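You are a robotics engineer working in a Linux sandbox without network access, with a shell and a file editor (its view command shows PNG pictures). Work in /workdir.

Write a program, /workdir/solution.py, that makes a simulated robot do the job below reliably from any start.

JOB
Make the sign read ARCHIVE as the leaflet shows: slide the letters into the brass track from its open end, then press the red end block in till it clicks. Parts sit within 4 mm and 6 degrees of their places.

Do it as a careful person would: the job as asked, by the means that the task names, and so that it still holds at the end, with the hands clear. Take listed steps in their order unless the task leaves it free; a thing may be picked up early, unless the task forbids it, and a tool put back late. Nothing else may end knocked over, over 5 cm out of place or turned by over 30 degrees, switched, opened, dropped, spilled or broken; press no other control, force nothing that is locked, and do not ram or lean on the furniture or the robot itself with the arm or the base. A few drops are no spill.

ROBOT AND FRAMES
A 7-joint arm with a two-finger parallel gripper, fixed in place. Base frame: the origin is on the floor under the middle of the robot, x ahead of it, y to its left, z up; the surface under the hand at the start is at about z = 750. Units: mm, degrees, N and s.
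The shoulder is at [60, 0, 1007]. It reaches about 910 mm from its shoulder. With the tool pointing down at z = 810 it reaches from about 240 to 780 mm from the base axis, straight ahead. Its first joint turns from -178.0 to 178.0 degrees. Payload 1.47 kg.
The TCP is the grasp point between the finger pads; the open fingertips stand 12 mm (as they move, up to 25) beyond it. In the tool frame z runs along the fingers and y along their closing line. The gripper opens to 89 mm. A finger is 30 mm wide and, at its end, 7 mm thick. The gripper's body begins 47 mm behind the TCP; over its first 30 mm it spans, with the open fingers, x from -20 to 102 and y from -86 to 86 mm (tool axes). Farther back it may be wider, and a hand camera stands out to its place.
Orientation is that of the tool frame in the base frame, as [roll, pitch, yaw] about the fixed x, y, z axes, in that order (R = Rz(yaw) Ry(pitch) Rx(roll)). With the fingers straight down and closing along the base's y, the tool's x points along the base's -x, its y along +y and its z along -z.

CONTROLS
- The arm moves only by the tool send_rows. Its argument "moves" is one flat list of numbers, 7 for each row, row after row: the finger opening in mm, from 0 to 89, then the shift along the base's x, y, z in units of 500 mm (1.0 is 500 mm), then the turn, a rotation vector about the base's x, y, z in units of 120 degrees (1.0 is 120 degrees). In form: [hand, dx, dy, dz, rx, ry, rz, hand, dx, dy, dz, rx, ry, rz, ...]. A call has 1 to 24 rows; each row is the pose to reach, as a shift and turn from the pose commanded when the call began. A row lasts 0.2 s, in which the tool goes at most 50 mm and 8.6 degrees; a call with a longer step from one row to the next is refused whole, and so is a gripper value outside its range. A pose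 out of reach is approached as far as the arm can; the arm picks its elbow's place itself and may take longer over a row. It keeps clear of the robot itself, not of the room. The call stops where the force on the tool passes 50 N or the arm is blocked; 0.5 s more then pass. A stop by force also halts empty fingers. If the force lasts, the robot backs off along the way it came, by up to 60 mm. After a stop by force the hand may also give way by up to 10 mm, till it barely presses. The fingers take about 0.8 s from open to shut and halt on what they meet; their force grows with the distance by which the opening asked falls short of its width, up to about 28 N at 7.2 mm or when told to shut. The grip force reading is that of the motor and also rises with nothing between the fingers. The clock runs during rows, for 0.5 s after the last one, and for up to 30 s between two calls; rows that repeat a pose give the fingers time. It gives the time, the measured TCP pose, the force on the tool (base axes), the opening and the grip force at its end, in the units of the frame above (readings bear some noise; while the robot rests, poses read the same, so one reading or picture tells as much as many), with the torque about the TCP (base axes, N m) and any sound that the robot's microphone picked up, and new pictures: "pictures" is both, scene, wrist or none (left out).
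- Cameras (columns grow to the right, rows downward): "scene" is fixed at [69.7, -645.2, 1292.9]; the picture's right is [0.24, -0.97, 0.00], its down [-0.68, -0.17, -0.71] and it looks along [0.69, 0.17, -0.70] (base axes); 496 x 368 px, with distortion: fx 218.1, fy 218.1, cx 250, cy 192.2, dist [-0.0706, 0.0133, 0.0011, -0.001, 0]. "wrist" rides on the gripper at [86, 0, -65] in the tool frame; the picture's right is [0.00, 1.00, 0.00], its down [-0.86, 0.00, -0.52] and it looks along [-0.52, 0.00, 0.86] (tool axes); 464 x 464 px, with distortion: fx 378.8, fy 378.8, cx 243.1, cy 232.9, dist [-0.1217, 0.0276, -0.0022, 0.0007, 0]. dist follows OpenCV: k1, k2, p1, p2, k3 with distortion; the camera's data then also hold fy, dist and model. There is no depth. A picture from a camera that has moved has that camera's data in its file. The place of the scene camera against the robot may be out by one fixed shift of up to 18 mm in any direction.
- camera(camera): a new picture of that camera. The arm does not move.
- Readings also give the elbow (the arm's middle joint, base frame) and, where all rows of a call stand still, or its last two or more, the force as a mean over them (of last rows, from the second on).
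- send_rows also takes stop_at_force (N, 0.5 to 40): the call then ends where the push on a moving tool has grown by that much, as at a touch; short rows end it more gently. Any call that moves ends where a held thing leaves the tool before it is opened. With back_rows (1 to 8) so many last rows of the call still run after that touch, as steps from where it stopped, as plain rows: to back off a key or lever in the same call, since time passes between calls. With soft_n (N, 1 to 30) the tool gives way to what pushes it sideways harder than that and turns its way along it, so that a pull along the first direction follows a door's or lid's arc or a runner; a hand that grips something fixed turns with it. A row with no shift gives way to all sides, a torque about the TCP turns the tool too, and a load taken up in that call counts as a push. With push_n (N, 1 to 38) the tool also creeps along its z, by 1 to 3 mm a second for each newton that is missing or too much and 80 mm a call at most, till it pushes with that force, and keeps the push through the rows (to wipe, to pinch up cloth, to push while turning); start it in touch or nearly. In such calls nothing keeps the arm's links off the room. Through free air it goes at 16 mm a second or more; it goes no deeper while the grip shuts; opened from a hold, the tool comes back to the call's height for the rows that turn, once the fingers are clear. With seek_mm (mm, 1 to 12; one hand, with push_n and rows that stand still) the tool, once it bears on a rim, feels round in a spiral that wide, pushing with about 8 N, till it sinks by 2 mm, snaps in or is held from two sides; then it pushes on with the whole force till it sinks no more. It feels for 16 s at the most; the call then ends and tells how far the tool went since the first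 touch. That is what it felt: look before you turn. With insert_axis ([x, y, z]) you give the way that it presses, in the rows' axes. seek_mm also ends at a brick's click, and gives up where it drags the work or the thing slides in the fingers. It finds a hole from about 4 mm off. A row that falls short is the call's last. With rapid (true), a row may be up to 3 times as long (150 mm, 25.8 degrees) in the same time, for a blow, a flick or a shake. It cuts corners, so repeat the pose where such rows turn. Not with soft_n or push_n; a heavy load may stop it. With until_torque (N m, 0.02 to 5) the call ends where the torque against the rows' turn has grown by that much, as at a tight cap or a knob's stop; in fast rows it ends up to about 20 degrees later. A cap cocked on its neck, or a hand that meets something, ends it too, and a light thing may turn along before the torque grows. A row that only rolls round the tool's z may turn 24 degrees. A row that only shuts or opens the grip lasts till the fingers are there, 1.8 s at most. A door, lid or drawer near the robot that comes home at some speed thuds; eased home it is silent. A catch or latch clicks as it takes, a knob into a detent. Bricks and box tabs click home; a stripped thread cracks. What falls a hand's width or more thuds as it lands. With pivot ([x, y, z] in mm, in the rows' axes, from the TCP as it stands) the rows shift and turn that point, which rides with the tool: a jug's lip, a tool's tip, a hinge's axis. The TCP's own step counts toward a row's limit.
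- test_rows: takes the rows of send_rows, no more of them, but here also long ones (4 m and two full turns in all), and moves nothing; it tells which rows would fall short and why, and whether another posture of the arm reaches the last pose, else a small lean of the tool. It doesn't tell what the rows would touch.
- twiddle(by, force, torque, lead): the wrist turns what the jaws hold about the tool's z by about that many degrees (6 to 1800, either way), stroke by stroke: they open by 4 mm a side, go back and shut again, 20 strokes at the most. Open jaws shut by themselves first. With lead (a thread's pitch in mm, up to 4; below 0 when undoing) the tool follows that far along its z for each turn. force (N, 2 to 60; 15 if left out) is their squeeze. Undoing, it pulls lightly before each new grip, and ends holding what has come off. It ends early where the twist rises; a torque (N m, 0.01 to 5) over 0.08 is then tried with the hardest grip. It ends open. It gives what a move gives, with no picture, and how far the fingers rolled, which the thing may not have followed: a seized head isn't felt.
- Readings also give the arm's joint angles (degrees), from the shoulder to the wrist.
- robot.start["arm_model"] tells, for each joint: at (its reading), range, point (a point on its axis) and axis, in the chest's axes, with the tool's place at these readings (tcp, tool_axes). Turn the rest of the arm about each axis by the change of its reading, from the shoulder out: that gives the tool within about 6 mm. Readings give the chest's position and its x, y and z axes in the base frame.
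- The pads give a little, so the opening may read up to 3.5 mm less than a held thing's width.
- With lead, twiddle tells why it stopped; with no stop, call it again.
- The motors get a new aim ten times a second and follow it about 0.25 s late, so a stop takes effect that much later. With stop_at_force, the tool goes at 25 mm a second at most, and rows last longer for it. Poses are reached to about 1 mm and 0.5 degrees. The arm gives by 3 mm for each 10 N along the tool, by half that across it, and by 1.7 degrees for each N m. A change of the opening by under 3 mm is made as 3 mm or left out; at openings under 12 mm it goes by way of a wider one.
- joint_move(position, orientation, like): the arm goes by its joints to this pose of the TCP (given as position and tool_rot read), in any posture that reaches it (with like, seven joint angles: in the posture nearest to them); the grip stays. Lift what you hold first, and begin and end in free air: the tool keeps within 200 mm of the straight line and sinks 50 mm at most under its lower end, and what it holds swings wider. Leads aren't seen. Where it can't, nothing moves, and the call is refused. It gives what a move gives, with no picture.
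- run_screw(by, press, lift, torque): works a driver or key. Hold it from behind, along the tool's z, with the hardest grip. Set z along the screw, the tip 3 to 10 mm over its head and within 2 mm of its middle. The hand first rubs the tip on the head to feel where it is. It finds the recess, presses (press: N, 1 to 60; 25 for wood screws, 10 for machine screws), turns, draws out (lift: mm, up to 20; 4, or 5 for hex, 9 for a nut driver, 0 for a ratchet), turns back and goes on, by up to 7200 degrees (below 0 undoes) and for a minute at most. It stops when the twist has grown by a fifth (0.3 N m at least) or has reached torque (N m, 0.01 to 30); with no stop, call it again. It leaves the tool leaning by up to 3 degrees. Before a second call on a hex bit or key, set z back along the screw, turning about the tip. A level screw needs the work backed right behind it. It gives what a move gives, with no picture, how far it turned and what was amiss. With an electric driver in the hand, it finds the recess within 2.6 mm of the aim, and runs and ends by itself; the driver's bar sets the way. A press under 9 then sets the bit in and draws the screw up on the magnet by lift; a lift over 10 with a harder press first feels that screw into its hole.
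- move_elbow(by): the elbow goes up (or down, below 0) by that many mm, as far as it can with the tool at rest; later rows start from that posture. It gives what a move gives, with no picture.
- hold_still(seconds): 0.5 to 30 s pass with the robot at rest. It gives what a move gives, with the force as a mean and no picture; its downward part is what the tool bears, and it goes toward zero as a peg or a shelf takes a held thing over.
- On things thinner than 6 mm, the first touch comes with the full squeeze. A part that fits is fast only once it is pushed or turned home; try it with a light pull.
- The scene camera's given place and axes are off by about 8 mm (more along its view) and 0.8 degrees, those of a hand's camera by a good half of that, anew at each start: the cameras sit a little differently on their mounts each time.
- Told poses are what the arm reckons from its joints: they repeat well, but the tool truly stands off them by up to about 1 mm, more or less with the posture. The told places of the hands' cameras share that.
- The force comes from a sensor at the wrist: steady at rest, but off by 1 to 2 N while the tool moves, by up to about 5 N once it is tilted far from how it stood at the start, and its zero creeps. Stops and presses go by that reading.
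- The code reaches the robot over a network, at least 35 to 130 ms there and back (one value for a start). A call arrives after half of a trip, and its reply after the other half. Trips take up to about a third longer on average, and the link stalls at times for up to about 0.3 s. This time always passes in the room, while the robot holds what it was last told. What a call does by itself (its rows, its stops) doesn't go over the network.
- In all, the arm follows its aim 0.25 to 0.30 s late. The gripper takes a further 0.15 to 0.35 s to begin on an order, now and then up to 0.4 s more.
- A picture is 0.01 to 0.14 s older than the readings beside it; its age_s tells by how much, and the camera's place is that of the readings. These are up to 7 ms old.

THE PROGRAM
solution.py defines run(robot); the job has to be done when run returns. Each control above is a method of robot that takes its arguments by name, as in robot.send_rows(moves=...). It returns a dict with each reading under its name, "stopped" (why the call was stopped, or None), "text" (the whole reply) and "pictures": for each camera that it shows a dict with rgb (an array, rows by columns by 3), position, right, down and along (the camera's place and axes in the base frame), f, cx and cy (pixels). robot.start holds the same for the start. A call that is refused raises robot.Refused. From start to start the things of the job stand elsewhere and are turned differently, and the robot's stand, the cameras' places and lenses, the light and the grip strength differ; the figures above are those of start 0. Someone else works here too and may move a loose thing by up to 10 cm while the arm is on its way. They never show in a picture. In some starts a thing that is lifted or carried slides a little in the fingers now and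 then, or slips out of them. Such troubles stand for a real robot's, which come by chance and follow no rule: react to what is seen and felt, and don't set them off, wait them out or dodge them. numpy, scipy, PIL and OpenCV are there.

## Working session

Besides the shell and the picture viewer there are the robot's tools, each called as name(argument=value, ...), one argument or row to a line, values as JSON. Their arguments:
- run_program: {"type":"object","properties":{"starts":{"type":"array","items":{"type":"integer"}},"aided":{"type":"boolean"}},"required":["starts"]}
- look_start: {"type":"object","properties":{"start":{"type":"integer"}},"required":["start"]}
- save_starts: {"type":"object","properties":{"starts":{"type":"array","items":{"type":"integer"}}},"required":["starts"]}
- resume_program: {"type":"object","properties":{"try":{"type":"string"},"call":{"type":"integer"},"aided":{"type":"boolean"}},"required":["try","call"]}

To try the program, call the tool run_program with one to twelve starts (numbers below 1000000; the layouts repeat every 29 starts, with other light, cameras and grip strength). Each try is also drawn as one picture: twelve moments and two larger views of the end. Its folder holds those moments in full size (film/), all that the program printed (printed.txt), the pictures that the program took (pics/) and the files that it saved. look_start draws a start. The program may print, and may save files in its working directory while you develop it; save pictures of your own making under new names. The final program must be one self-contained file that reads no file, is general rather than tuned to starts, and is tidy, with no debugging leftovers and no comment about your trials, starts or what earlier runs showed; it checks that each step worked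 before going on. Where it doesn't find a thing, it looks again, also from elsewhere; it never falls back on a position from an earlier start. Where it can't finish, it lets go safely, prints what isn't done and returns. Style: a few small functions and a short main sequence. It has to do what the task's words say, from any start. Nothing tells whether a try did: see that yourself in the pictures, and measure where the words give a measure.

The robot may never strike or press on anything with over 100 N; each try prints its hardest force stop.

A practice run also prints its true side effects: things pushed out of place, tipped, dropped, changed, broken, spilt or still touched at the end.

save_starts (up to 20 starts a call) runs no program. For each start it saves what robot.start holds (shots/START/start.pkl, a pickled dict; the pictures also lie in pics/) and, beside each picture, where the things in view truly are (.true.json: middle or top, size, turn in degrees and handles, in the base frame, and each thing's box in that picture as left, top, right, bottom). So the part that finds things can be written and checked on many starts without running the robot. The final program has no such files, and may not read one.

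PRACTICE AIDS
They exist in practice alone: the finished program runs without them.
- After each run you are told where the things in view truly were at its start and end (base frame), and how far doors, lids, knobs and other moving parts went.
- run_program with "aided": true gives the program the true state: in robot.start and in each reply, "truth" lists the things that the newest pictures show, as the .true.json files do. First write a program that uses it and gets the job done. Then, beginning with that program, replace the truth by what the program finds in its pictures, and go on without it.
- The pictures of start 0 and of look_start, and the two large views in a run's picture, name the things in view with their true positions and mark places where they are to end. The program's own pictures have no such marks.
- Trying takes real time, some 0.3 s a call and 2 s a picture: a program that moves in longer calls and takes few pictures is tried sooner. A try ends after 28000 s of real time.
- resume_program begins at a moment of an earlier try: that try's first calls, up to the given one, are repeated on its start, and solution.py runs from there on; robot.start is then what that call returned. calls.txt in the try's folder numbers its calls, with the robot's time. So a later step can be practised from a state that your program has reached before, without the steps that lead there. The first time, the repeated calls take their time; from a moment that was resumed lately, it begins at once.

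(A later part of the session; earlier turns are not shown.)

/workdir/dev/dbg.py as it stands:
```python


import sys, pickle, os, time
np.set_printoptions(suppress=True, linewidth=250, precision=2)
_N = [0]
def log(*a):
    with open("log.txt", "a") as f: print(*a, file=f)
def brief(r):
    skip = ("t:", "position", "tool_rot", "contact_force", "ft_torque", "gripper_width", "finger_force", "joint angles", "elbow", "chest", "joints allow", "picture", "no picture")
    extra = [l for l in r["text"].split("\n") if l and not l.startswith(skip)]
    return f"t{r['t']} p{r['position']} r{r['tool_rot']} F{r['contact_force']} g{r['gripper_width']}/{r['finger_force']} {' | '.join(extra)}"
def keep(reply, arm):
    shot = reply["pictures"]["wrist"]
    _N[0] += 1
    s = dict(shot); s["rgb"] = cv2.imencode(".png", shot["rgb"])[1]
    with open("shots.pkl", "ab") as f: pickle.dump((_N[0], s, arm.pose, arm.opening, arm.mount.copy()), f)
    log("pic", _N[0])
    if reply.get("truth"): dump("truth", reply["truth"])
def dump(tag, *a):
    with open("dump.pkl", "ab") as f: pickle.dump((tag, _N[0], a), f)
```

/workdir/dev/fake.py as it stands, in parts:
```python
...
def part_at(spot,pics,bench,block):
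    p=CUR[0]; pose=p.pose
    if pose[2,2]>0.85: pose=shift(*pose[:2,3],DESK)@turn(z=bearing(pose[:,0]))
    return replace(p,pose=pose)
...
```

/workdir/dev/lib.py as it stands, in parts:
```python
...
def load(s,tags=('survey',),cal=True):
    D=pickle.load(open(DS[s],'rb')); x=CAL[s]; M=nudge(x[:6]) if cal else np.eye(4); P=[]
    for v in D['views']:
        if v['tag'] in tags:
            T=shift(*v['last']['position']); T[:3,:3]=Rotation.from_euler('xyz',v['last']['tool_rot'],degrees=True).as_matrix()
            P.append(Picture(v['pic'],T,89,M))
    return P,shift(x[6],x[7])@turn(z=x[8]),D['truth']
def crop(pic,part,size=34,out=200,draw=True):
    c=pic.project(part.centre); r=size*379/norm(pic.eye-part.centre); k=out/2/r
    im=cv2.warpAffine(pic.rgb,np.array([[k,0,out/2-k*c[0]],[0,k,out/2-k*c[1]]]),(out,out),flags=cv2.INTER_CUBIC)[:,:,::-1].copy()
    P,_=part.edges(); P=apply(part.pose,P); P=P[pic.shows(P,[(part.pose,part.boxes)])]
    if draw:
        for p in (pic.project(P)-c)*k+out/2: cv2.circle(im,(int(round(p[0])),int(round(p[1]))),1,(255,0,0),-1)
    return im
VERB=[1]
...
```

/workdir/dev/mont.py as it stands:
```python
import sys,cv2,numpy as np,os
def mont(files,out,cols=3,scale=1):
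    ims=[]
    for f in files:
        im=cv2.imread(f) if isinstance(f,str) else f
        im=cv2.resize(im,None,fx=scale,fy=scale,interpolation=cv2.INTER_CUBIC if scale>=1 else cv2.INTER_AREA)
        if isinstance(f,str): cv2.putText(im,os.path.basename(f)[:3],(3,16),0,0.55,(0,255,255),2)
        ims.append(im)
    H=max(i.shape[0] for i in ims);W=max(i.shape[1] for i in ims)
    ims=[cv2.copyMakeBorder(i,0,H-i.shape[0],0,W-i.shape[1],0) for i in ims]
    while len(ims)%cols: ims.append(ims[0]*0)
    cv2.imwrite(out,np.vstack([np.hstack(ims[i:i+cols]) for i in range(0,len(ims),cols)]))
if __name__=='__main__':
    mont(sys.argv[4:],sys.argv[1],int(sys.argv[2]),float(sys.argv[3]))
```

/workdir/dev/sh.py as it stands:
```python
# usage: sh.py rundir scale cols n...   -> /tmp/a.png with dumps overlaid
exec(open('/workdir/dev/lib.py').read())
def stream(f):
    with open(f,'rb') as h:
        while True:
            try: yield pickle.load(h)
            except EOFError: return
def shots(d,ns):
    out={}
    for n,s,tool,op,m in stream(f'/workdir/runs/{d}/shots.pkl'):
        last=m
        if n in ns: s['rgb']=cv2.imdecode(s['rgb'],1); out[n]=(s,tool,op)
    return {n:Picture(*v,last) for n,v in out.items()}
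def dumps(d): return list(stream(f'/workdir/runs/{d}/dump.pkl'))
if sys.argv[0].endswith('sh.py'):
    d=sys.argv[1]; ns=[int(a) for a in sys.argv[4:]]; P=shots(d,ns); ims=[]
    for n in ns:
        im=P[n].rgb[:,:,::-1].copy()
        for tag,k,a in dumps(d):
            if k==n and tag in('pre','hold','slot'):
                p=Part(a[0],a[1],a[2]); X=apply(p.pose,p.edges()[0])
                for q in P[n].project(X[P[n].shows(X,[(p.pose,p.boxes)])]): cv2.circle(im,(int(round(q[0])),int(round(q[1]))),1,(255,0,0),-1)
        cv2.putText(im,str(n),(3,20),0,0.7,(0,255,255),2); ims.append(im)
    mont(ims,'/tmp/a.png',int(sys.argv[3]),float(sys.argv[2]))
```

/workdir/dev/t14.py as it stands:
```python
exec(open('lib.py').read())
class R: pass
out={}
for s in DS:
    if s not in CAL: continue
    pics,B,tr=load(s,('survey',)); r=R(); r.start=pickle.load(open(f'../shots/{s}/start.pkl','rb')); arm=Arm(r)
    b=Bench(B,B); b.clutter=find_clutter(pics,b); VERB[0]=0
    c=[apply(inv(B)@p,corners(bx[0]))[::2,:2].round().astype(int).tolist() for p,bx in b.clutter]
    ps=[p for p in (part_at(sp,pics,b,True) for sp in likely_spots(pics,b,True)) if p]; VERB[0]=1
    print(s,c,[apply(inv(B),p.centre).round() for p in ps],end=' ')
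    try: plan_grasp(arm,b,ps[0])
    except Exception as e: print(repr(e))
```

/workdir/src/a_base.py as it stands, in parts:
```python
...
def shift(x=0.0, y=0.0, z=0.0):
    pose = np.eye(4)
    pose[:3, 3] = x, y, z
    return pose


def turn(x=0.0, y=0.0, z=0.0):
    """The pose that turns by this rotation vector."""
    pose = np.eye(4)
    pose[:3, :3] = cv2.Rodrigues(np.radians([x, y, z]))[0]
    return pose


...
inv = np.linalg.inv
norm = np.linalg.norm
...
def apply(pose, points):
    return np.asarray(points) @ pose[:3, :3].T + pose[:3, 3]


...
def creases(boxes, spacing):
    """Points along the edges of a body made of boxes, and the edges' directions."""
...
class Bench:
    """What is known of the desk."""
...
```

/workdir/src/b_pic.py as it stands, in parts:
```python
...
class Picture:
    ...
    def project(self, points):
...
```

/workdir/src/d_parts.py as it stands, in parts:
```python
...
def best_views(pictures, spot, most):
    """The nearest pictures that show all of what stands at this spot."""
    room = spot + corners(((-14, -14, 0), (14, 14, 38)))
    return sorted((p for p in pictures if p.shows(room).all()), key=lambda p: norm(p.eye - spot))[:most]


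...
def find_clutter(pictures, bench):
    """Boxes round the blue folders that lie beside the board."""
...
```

```bash
cd /workdir/dev; cat > t15.py <<'E'
exec(open('lib.py').read())
ims=[]
for s,c in ((20,(314,70,758)),(13,(301,128,758))):
    pics,B,tr=load(s,('survey','block')); b=Bench(B,B); b.clutter=find_clutter(pics,b); VERB[0]=0
    p=part_at(apply(B,c),pics,b,True)
    for v in best_views(pics,p.centre,4):
        im=crop(v,p,70,280); c0=v.project(p.centre); k=140/(70*379/norm(v.eye-p.centre))
        X=apply(b.clutter[0][0],creases(b.clutter[0][1],5)[0]); X=X[X[:,2]>767]
        for q in (v.project(X)-c0)*k+140: cv2.circle(im,(int(q[0]),int(q[1])),1,(0,255,255),-1)
        ims.append(im)
mont(ims,'/tmp/a.png',4)
E
python3 t15.py; python3 - <<'E'
exec(open('/workdir/dev/sh.py').read())
seen={}
for t,n,a in dumps('013_start20'):
    if t=='truth':
        for x in (a[0]['things'] if isinstance(a[0],dict) else a[0]): seen[x['name']]=x
B=shift(363,-405)@turn(z=-135)
for k,x in seen.items():
    if 'tile' not in k and 'cover' not in k and 'drawer' not in k: print(k,apply(inv(B),x['centre'])[:2].round(),x.get('size'),x.get('yaw',0)+135,x.get('foot_top_z'))
E
```

```text
end block [315.  70.] [32.0, 18.0, 24.0] 150.0 [747.0, 770.0]
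sign base [-0.  0.] [229.0, 60.0, 44.0] 0.0 [763.0, 807.0]
sign parts board [-0. 52.] [550.0, 220.0, 28.0] 0.0 [750.0, 778.0]
index card [-400.  117.] [127.0, 76.0, 2.0] 3.0 [749.0, 753.0]
rubber stamp [-409.  217.] [62.0, 32.0, 78.0] 5.0 [750.0, 828.0]
ink pad [-410.  356.] [110.0, 144.0, 16.0] 0.0 [750.0, 766.0]
sign leaflet [ 29. 278.] [420.0, 193.0, 265.0] 0.0 [750.0, 1015.0]
white-clipped folder [465. 203.] [219.0, 350.0, 7.0] -8.0 [759.0, 766.0]
navy folder [506. 189.] [232.0, 335.0, 5.0] -7.0 [750.0, 755.0]
pay envelope [-82. 475.] [108.0, 170.0, 5.0] 92.0 [801.0, 806.0]
card box [-80. 474.] [190.0, 125.0, 85.0] 3.0 [750.0, 835.0]
manila folder [478. 187.] [227.0, 305.0, 4.0] -7.0 [755.0, 759.0]
```

View /tmp/a.png

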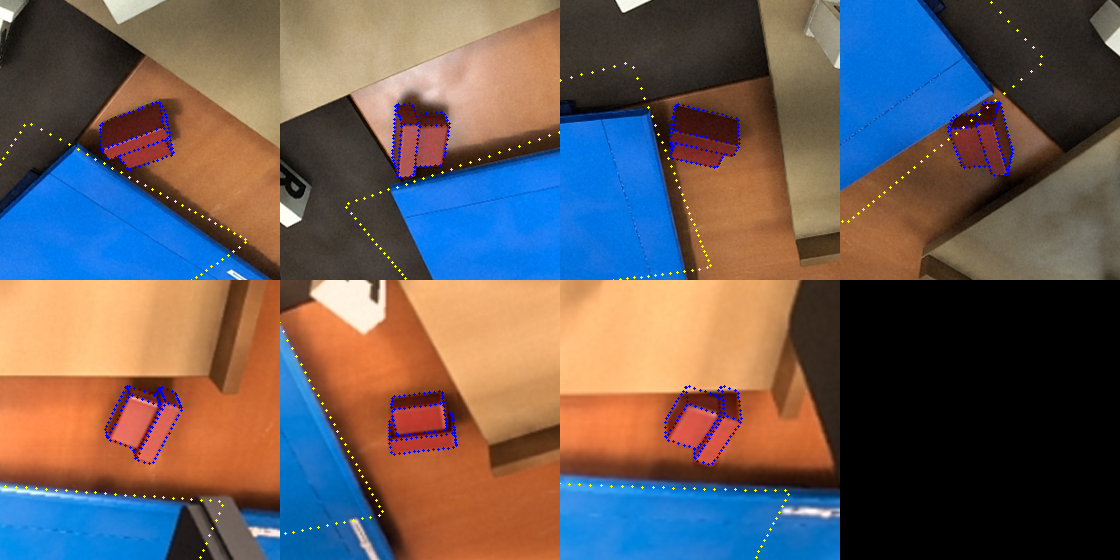

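```bash
cd /workdir; cat build.sh; wc -l src/*.py; cat src/a_base.py src/b_pic.py src/c_board.py
```

```text
#!/bin/bash
# build.sh [main.py] -> debug build ; build.sh final -> clean build
cd /workdir
if [ "$1" = final ]; then cat src/[a-z]_*.py | grep -v '# DBG$' > solution.py
else cat src/[a-y]_*.py dev/dbg.py ${1:-src/z_main.py} > solution.py; fi
python3 -m py_compile solution.py && wc -l solution.py
  204 src/a_base.py
  113 src/b_pic.py
   65 src/c_board.py
  269 src/d_parts.py
  118 src/e_arm.py
  227 src/f_travel.py
  335 src/g_handle.py
  101 src/z_main.py
 1432 total
"""Set the word ARCHIVE in the brass track of a letter sign and lock it with the end block.

Units are mm, degrees and N. A pose is a 4 x 4 matrix. A part's frame has its origin under the
middle of its foot, x along its width, z up, and its letter on the -y face. The frames of the board
and of the track lie under the middle of the green mat and of the plinth, at floor level, with x
toward the track's open end and y toward the leaflet.
"""
import re
from dataclasses import dataclass, field, replace
from functools import lru_cache
from itertools import compress, permutations, product

import cv2
import numpy as np
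from scipy.ndimage import maximum_filter
from scipy.spatial.transform import Rotation

WORD = "ARCHIVE"
BLOCK = "end block"
WIDTH = {"A": 29, "R": 26, "C": 27, "H": 28, "I": 15, "V": 30, "E": 24, "N": 31, "F": 22, BLOCK: 32}

DESK, BOARD_TOP, MAT_TOP, PLINTH_TOP, TRACK_FLOOR, TRACK_TOP = 750, 762, 762.6, 783, 785, 791
FOLDER_TOP = 768
CLOSED_END, POCKET_START, POCKET_END = -106.5, 74.3, 107.5
BOARD = ((-275, -58, DESK), (275, 162, BOARD_TOP))
BOARD_RIM = ((-275, 154, BOARD_TOP), (275, 162, 778))
PLINTH = ((-114.5, -30, MAT_TOP), (114.5, 30, PLINTH_TOP))
RAIL = ((-110.5, -12.5, PLINTH_TOP), (110.7, 12.5, TRACK_TOP))
END_STOP = ((-110.5, -12.5, TRACK_TOP), (CLOSED_END, 12.5, 807))
SIGN = (PLINTH, RAIL, END_STOP)


class Trouble(Exception):
    """A step did not work out."""


# ---------------------------------------------------------------- geometry

def shift(x=0.0, y=0.0, z=0.0):
    pose = np.eye(4)
    pose[:3, 3] = x, y, z
    return pose


def turn(x=0.0, y=0.0, z=0.0):
    """The pose that turns by this rotation vector."""
    pose = np.eye(4)
    pose[:3, :3] = cv2.Rodrigues(np.radians([x, y, z]))[0]
    return pose


def nudge(step):
    return shift(*step[:3]) @ turn(*step[3:6])


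inv = np.linalg.inv
norm = np.linalg.norm
DOWN = turn(y=180)


def apply(pose, points):
    return np.asarray(points) @ pose[:3, :3].T + pose[:3, 3]


def apply_all(poses, points):
    return points @ poses[:, :3, :3].transpose(0, 2, 1) + poses[:, None, :3, 3]


def rotvec(pose):
    return Rotation.from_matrix(pose[:3, :3]).as_rotvec(degrees=True)


def apart(a, b):
    return norm(a[:3, 3] - b[:3, 3])


def bearing(vector):
    return np.degrees(np.arctan2(vector[1], vector[0]))


def corners(box):
    return np.array(list(product(*zip(*box))), float)


def grown(box, by):
    return np.subtract(box[0], by), np.add(box[1], by)


def box_distance(points, box):
    """Distance of points from a box, negative inside it."""
    out = np.maximum(np.subtract(box[0], points), np.subtract(points, box[1]))
    return norm(np.maximum(out, 0), axis=-1) + np.minimum(out.max(-1), 0)


def hidden(points, eye, boxes):
    """Which points have one of the boxes between them and the eye."""
    ray = eye - points + 1e-7
    blocked = np.zeros(ray.shape[:-1], bool)
    for low, high in boxes:
        a, b = (low - points) / ray, (high - points) / ray
        enter, leave = np.minimum(a, b).max(-1), np.maximum(a, b).min(-1)
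        blocked |= (leave > np.maximum(enter, 0) + 1e-4) & (enter < 1)
    return blocked


def part_boxes(width, block):
    if block:
        return ((-16, -8.9, 0), (16, 8.9, 8.2)), ((-12.5, -5.5, 8.2), (12.5, 5.5, 24))
    half = width / 2
    return ((-half, -9, 0), (half, 9, 4)), ((-half, -6, 4), (half, 6, 40))


@lru_cache(None)
def creases(boxes, spacing):
    """Points along the edges of a body made of boxes, and the edges' directions."""
    points, directions = [], []
    for box, axis in product(boxes, range(3)):
        along, side, up = np.roll(np.eye(3), -axis, 0)
        length = box[1][axis] - box[0][axis]
        count = max(1, round(length / spacing))
        for corner in corners(box)[corners(box)[:, axis] == box[0][axis]]:
            edge = corner + np.outer((np.arange(count) + 0.5) * length / count, along)
            filled = sum(np.any([box_distance(edge + a * side + b * up, c) < 0 for c in boxes], 0)
                         for a, b in product((-0.1, 0.1), repeat=2))
            points += list(edge[filled % 2 == 1])
            directions += [along] * int((filled % 2).sum())
    return np.array(points), np.array(directions)


@dataclass(eq=False)
class Part:
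    """A letter tile or the end block; a tile has no name until its letter has been read."""
    pose: np.ndarray
    width: float
    name: str = None
    fit: float = 0.0
    evidence: float = 0.0

    @property
    def boxes(self):
        return part_boxes(self.width, self.name == BLOCK)

    @property
    def height(self):
        return self.boxes[1][1][2]

    @property
    def centre(self):
        return apply(self.pose, [0, 0, self.height / 2])

    @property
    def upright(self):
        return self.pose[2, 2] > 0.95

    def edges(self, spacing=2.5):
        nominal = round(self.width)
        points, directions = creases(part_boxes(nominal, self.name == BLOCK), spacing)
        return points * [self.width / nominal, 1, 1], directions


@dataclass
class Bench:
    """What is known of the desk."""
    board: np.ndarray
    track: np.ndarray
    loose: list = field(default_factory=list)
    placed: list = field(default_factory=list)
    clutter: list = field(default_factory=list)

    def slot(self, name):
        """The part as it is to sit in the finished sign."""
        if name == BLOCK:
            return self.in_pocket(name)
        x = CLOSED_END + sum(WIDTH[letter] for letter in WORD[:WORD.index(name)]) + WIDTH[name] / 2
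        return Part(self.track @ shift(x, 0, TRACK_FLOOR), WIDTH[name], name)

    def in_pocket(self, name):
        return Part(self.track @ shift((POCKET_START + POCKET_END) / 2, 0, TRACK_FLOOR), WIDTH[name], name)

    def in_track(self, part):
        """Whether the part stands in the track, the right way round."""
        local = inv(self.track) @ part.pose
        x, y, z = local[:3, 3]
        facing = abs(local[0, 0]) if part.name == BLOCK else local[0, 0]
        return part.upright and facing > 0.98 and CLOSED_END < x < POCKET_END and abs(y) < 2.5 and z < TRACK_FLOOR + 3.5

    def fixtures(self):
        """Bodies, as (pose, boxes), that a part may rest on."""
        return [(self.board, (BOARD, BOARD_RIM)), (self.track, SIGN), *self.clutter]

    def bodies(self, but=None):
        """All bodies on the desk, less the part that is at `but`."""
        parts = self.loose + [self.slot(name) for name in self.placed]
        return self.fixtures() + [(part.pose, part.boxes) for part in parts
                                  if but is None or norm(part.centre - but.centre) > 10]

    def ground(self, points):
        """The height of the surface under these points."""
        level = np.full(np.shape(points)[:-1], float(DESK))
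        for pose, boxes in self.fixtures():
            flat = apply(inv(pose), points)[..., :2]
            for low, high in boxes[:2]:
                level = np.maximum(level, high[2] * (box_distance(flat, (low[:2], high[:2])) < 0))
        return level


# ---------------------------------------------------------------- pictures

def fingertip(opening):
    """How far the fingertips stand beyond the TCP."""
    return np.interp(opening, (0, 12, 30, 45, 60, 75, 89), (24.4, 25, 24.9, 23.5, 21.1, 17.1, 12.2))


def finger_boxes(opening):
    inner, tip = opening / 2, fingertip(opening)
    right = [((-15, inner, tip - 14), (15, inner + 8, tip)), ((-15, inner, tip - 32), (15, inner + 13, tip - 14)),
             ((-16, inner, tip - 50), (16, inner + 30, tip - 32)), ((-18, inner, -60), (18, inner + 46, tip - 50))]
    return right + [((x0, -y1, z0), (x1, -y0, z1)) for (x0, y0, z0), (x1, y1, z1) in right]


class Picture:
    """A picture of the wrist camera. `mount` is the correction to the camera's told place."""

    def __init__(self, shot, tool, opening, mount):
        self.rgb, self.tool, self.mount = np.asarray(shot["rgb"]), tool, mount
        self.told = shift(*shot["position"])
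        self.told[:3, :3] = np.array([shot["right"], shot["down"], shot["along"]]).T
        self.focal = np.array([shot["f"], shot.get("fy", shot["f"])])
        self.middle = np.array([shot["cx"], shot["cy"]])
        self.distortion = shot.get("dist", np.zeros(5))
        self.smooth = cv2.GaussianBlur(self.rgb.astype(np.float32), (0, 0), 0.9)
        self.clear = self._clear_of_fingers(opening)
        slope = (cv2.Sobel(self.smooth, -1, 1, 0) + 1j * cv2.Sobel(self.smooth, -1, 0, 1)) / 8
        # Edge direction as a doubled angle; the length goes toward 1 on a distinct edge.
        self.grain = -(slope ** 2).sum(2) / ((abs(slope) ** 2).sum(2) + 16) * self.clear

    def _clear_of_fingers(self, opening):
        clear = np.zeros(self.rgb.shape[:2], np.uint8)
        clear[3:-3, 3:-3] = 1
        for box in finger_boxes(opening):
            outline = self.project(apply(self.tool, corners(grown(box, 1))))
            cv2.fillConvexPoly(clear, cv2.convexHull(outline.astype(np.int32)), 0)
        return clear

    @property
    def eye(self):
        return (self.told @ self.mount)[:3, 3]

    def project(self, points):
        seen = apply(inv(self.told @ self.mount), points)
        flat = seen[..., :2] / np.maximum(seen[..., 2:], 1)
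        x, y = np.moveaxis(flat, -1, 0)
        k1, k2, p1, p2, k3 = self.distortion
        r = np.minimum(x * x + y * y, 1.5)
        skew = np.stack([2 * p1 * x * y + p2 * (r + 2 * x * x), p1 * (r + 2 * y * y) + 2 * p2 * x * y], -1)
        bent = flat * (1 + r * (k1 + r * (k2 + r * k3)))[..., None] + skew * (r < 1.5)[..., None]
        return np.clip(bent * self.focal + self.middle, -5000, 5000)

    def tangents(self, points, directions):
        """Where edge points are seen, and the edges' directions there, in pixels per mm."""
        pixels = self.project(points)
        return pixels, (self.project(points + directions) - pixels) @ [1, 1j]

    def alignment(self, pixels, tangent):
        """1 where a distinct edge runs along the tangent, -1 where one runs across it."""
        grain = sample(self.grain.view(np.float32).reshape(*self.clear.shape, 2), pixels) @ [1, 1j]
        return (grain * tangent.conj() ** 2).real / (abs(tangent) ** 2 + 1e-9)

    def shows(self, points, bodies=()):
        """Which points are in the picture and behind neither the fingers nor these bodies."""
        shown = sample(self.clear, self.project(points), cv2.INTER_NEAREST) > 0
        for pose, boxes in bodies:
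            back = inv(pose)
            shown &= ~hidden(apply(back, points), apply(back, self.eye), boxes)
        return shown

    def find_edges(self, points, directions, reach, brighter=None):
        """The picture's edges within `reach` pixels of a model's: their places, normals and weights.

        With `brighter`, only edges count where the red channel rises in these directions.
        """
        pixels, tangent = self.tangents(points, directions)
        normals = np.stack([tangent.imag, -tangent.real], 1) / (abs(tangent)[:, None] + 1e-9)
        steps = np.arange(-reach - 1.5, reach + 1.6, 0.5)
        probes = pixels[:, None] + steps[:, None] * normals[:, None]
        profile = sample(self.smooth, probes, cv2.INTER_CUBIC)
        slope = (profile[:, 4:] - profile[:, :-4]) / 2
        if brighter is None:
            slope = norm(slope, axis=2)
        else:
            slope = slope[..., 0] * np.sign(((self.project(points + brighter) - pixels) * normals).sum(1))[:, None]
        before, here, after, steps = slope[:, :-2], slope[:, 1:-1], slope[:, 2:], steps[3:-3]
        merit = (here >= before) * (here > after) * np.sqrt(np.maximum(here - 1.5, 0)) * np.exp(-(steps / reach) ** 2)
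        best = np.arange(len(pixels)), merit.argmax(1)
        between = 0.25 * (before - after)[best] / np.minimum((before - 2 * here + after)[best], -1e-6)
        found = pixels + (steps[best[1]] + np.clip(between, -0.25, 0.25))[:, None] * normals
        return found, normals, np.maximum(self.alignment(found, tangent), 0) ** 2 * (merit[best] > 0)


def sample(image, pixels, how=cv2.INTER_LINEAR):
    pixels = np.asarray(pixels, np.float32)
    if not pixels.size:
        return np.zeros(pixels.shape[:-1] + image.shape[2:], image.dtype)
    rows = pixels.reshape(-1, pixels.shape[-2] if pixels.ndim > 1 else 1, 2)
    return cv2.remap(image, rows, None, how).reshape(pixels.shape[:-1] + image.shape[2:])


def robust_step(misfit, weights, scale, stiffness, drift=0.0):
    """The step that minimises a nearly linear misfit; springs pull `drift` + step toward zero."""
    springs = np.diag(np.square(stiffness, dtype=float))
    step = np.zeros(len(springs))
    error = misfit(step)
    slopes = np.stack([(misfit(probe) - error) / 0.01 for probe in 0.01 * np.eye(len(step))], 1)
    for _ in range(4):
        trust = slopes.T * weights / (1 + ((error + slopes @ step) / scale) ** 2)
        step = -np.linalg.solve(trust @ slopes + springs, trust @ error + springs @ (drift + 0 * step))
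    return step


# ---------------------------------------------------------------- finding the board and the track

def plan_grid(xs, ys, z):
    x, y = np.meshgrid(xs, ys)
    return np.stack([x, y, np.full(x.shape, float(z))], -1)


def locate_board(pictures):
    """The board's rough pose, from a plan view of the desk, and how well it matches (0 to 1)."""
    cell = 6
    axis = np.arange(-1100, 1101, cell)
    grid = plan_grid(axis, axis, BOARD_TOP)
    total, count = np.zeros(grid.shape[:2]), np.zeros(grid.shape[:2])
    for picture in pictures:
        weight = picture.shows(grid) * (300 / norm(grid - picture.eye, axis=2)) ** 2
        total += weight * np.log(sample(picture.smooth, picture.project(grid))[..., :2].min(2) + 20)
        count += weight
    seen = (count > 0).astype(np.float32)
    plan = (total / (count + 1e-9)).astype(np.float32)
    around = plan_grid(*[np.arange(-372, 373, cell)] * 2, 0)
    best = 0.0, None
    for yaw in range(0, 360, 3):
        x, y, _ = np.moveaxis(apply(turn(z=-yaw), around), -1, 0)
        window = np.float32((abs(x) < 315) & (y > -100) & (y < 150))
        wood = (abs(x) < 275) & (y > -58) & ((abs(x) > 130) | (abs(y) > 45))
        bright = window * wood
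        n, b, p, pp, pb = (cv2.filter2D(image, -1, kernel, borderType=cv2.BORDER_CONSTANT) for image, kernel in
                           ((seen, window), (seen, bright), (plan, window), (plan ** 2, window), (plan, bright)))
        n = np.maximum(n, 1)
        match = (pb - p * b / n) / np.sqrt(np.maximum((pp - p * p / n) * (b - b * b / n), 1e3))
        match *= np.minimum(1, n / window.sum() / 0.6)
        if match.max() > best[0]:
            best = match.max(), shift(*grid.reshape(-1, 3)[match.argmax(), :2]) @ turn(z=yaw)
    return best


def calibrate(pictures, board, mount):
    """Fit the board's pose and the camera's mount (changed in place) to the green mat's outline."""
    points, directions = creases((((-130, -45, MAT_TOP - 1), (130, 45, MAT_TOP)),), 4)
    points, directions = points[points[:, 2] == MAT_TOP], directions[points[:, 2] == MAT_TOP]
    outward = np.sign(points) * (1 - directions) * [1, 1, 0]
    for reach in (26, 18, 10, 5, 3):
        sign = [(board, [grown(box, (reach / 3 + 1, reach / 3 + 1, -0.2)) for box in SIGN])]
        matches = []
        for picture in pictures:
            shown = picture.shows(apply(board, points), sign)
            matches.append((picture, points[shown], *picture.find_edges(
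                apply(board, points[shown]), directions[shown] @ board[:3, :3].T, reach,
                outward[shown] @ board[:3, :3].T)))
        before = mount.copy()

        def misfit(step):
            mount[:] = before @ nudge(step)
            pose = board @ shift(*step[6:8]) @ turn(z=step[8])
            return np.concatenate([((picture.project(apply(pose, own)) - found) * normals).sum(1)
                                   for picture, own, found, normals, _ in matches])

        weights = np.concatenate([match[4] for match in matches])
        drift = np.r_[before[:3, 3], rotvec(before), 0, 0, 0]
        step = robust_step(misfit, weights, reach / 4, np.repeat([0.15, 2, 0.01], 3) * reach, drift)
        agreeing = (weights * (abs(misfit(step)) < 1.2)).sum() / max(len(weights), 300)
        board = board @ shift(*step[6:8]) @ turn(z=step[8])
    return board, agreeing
```

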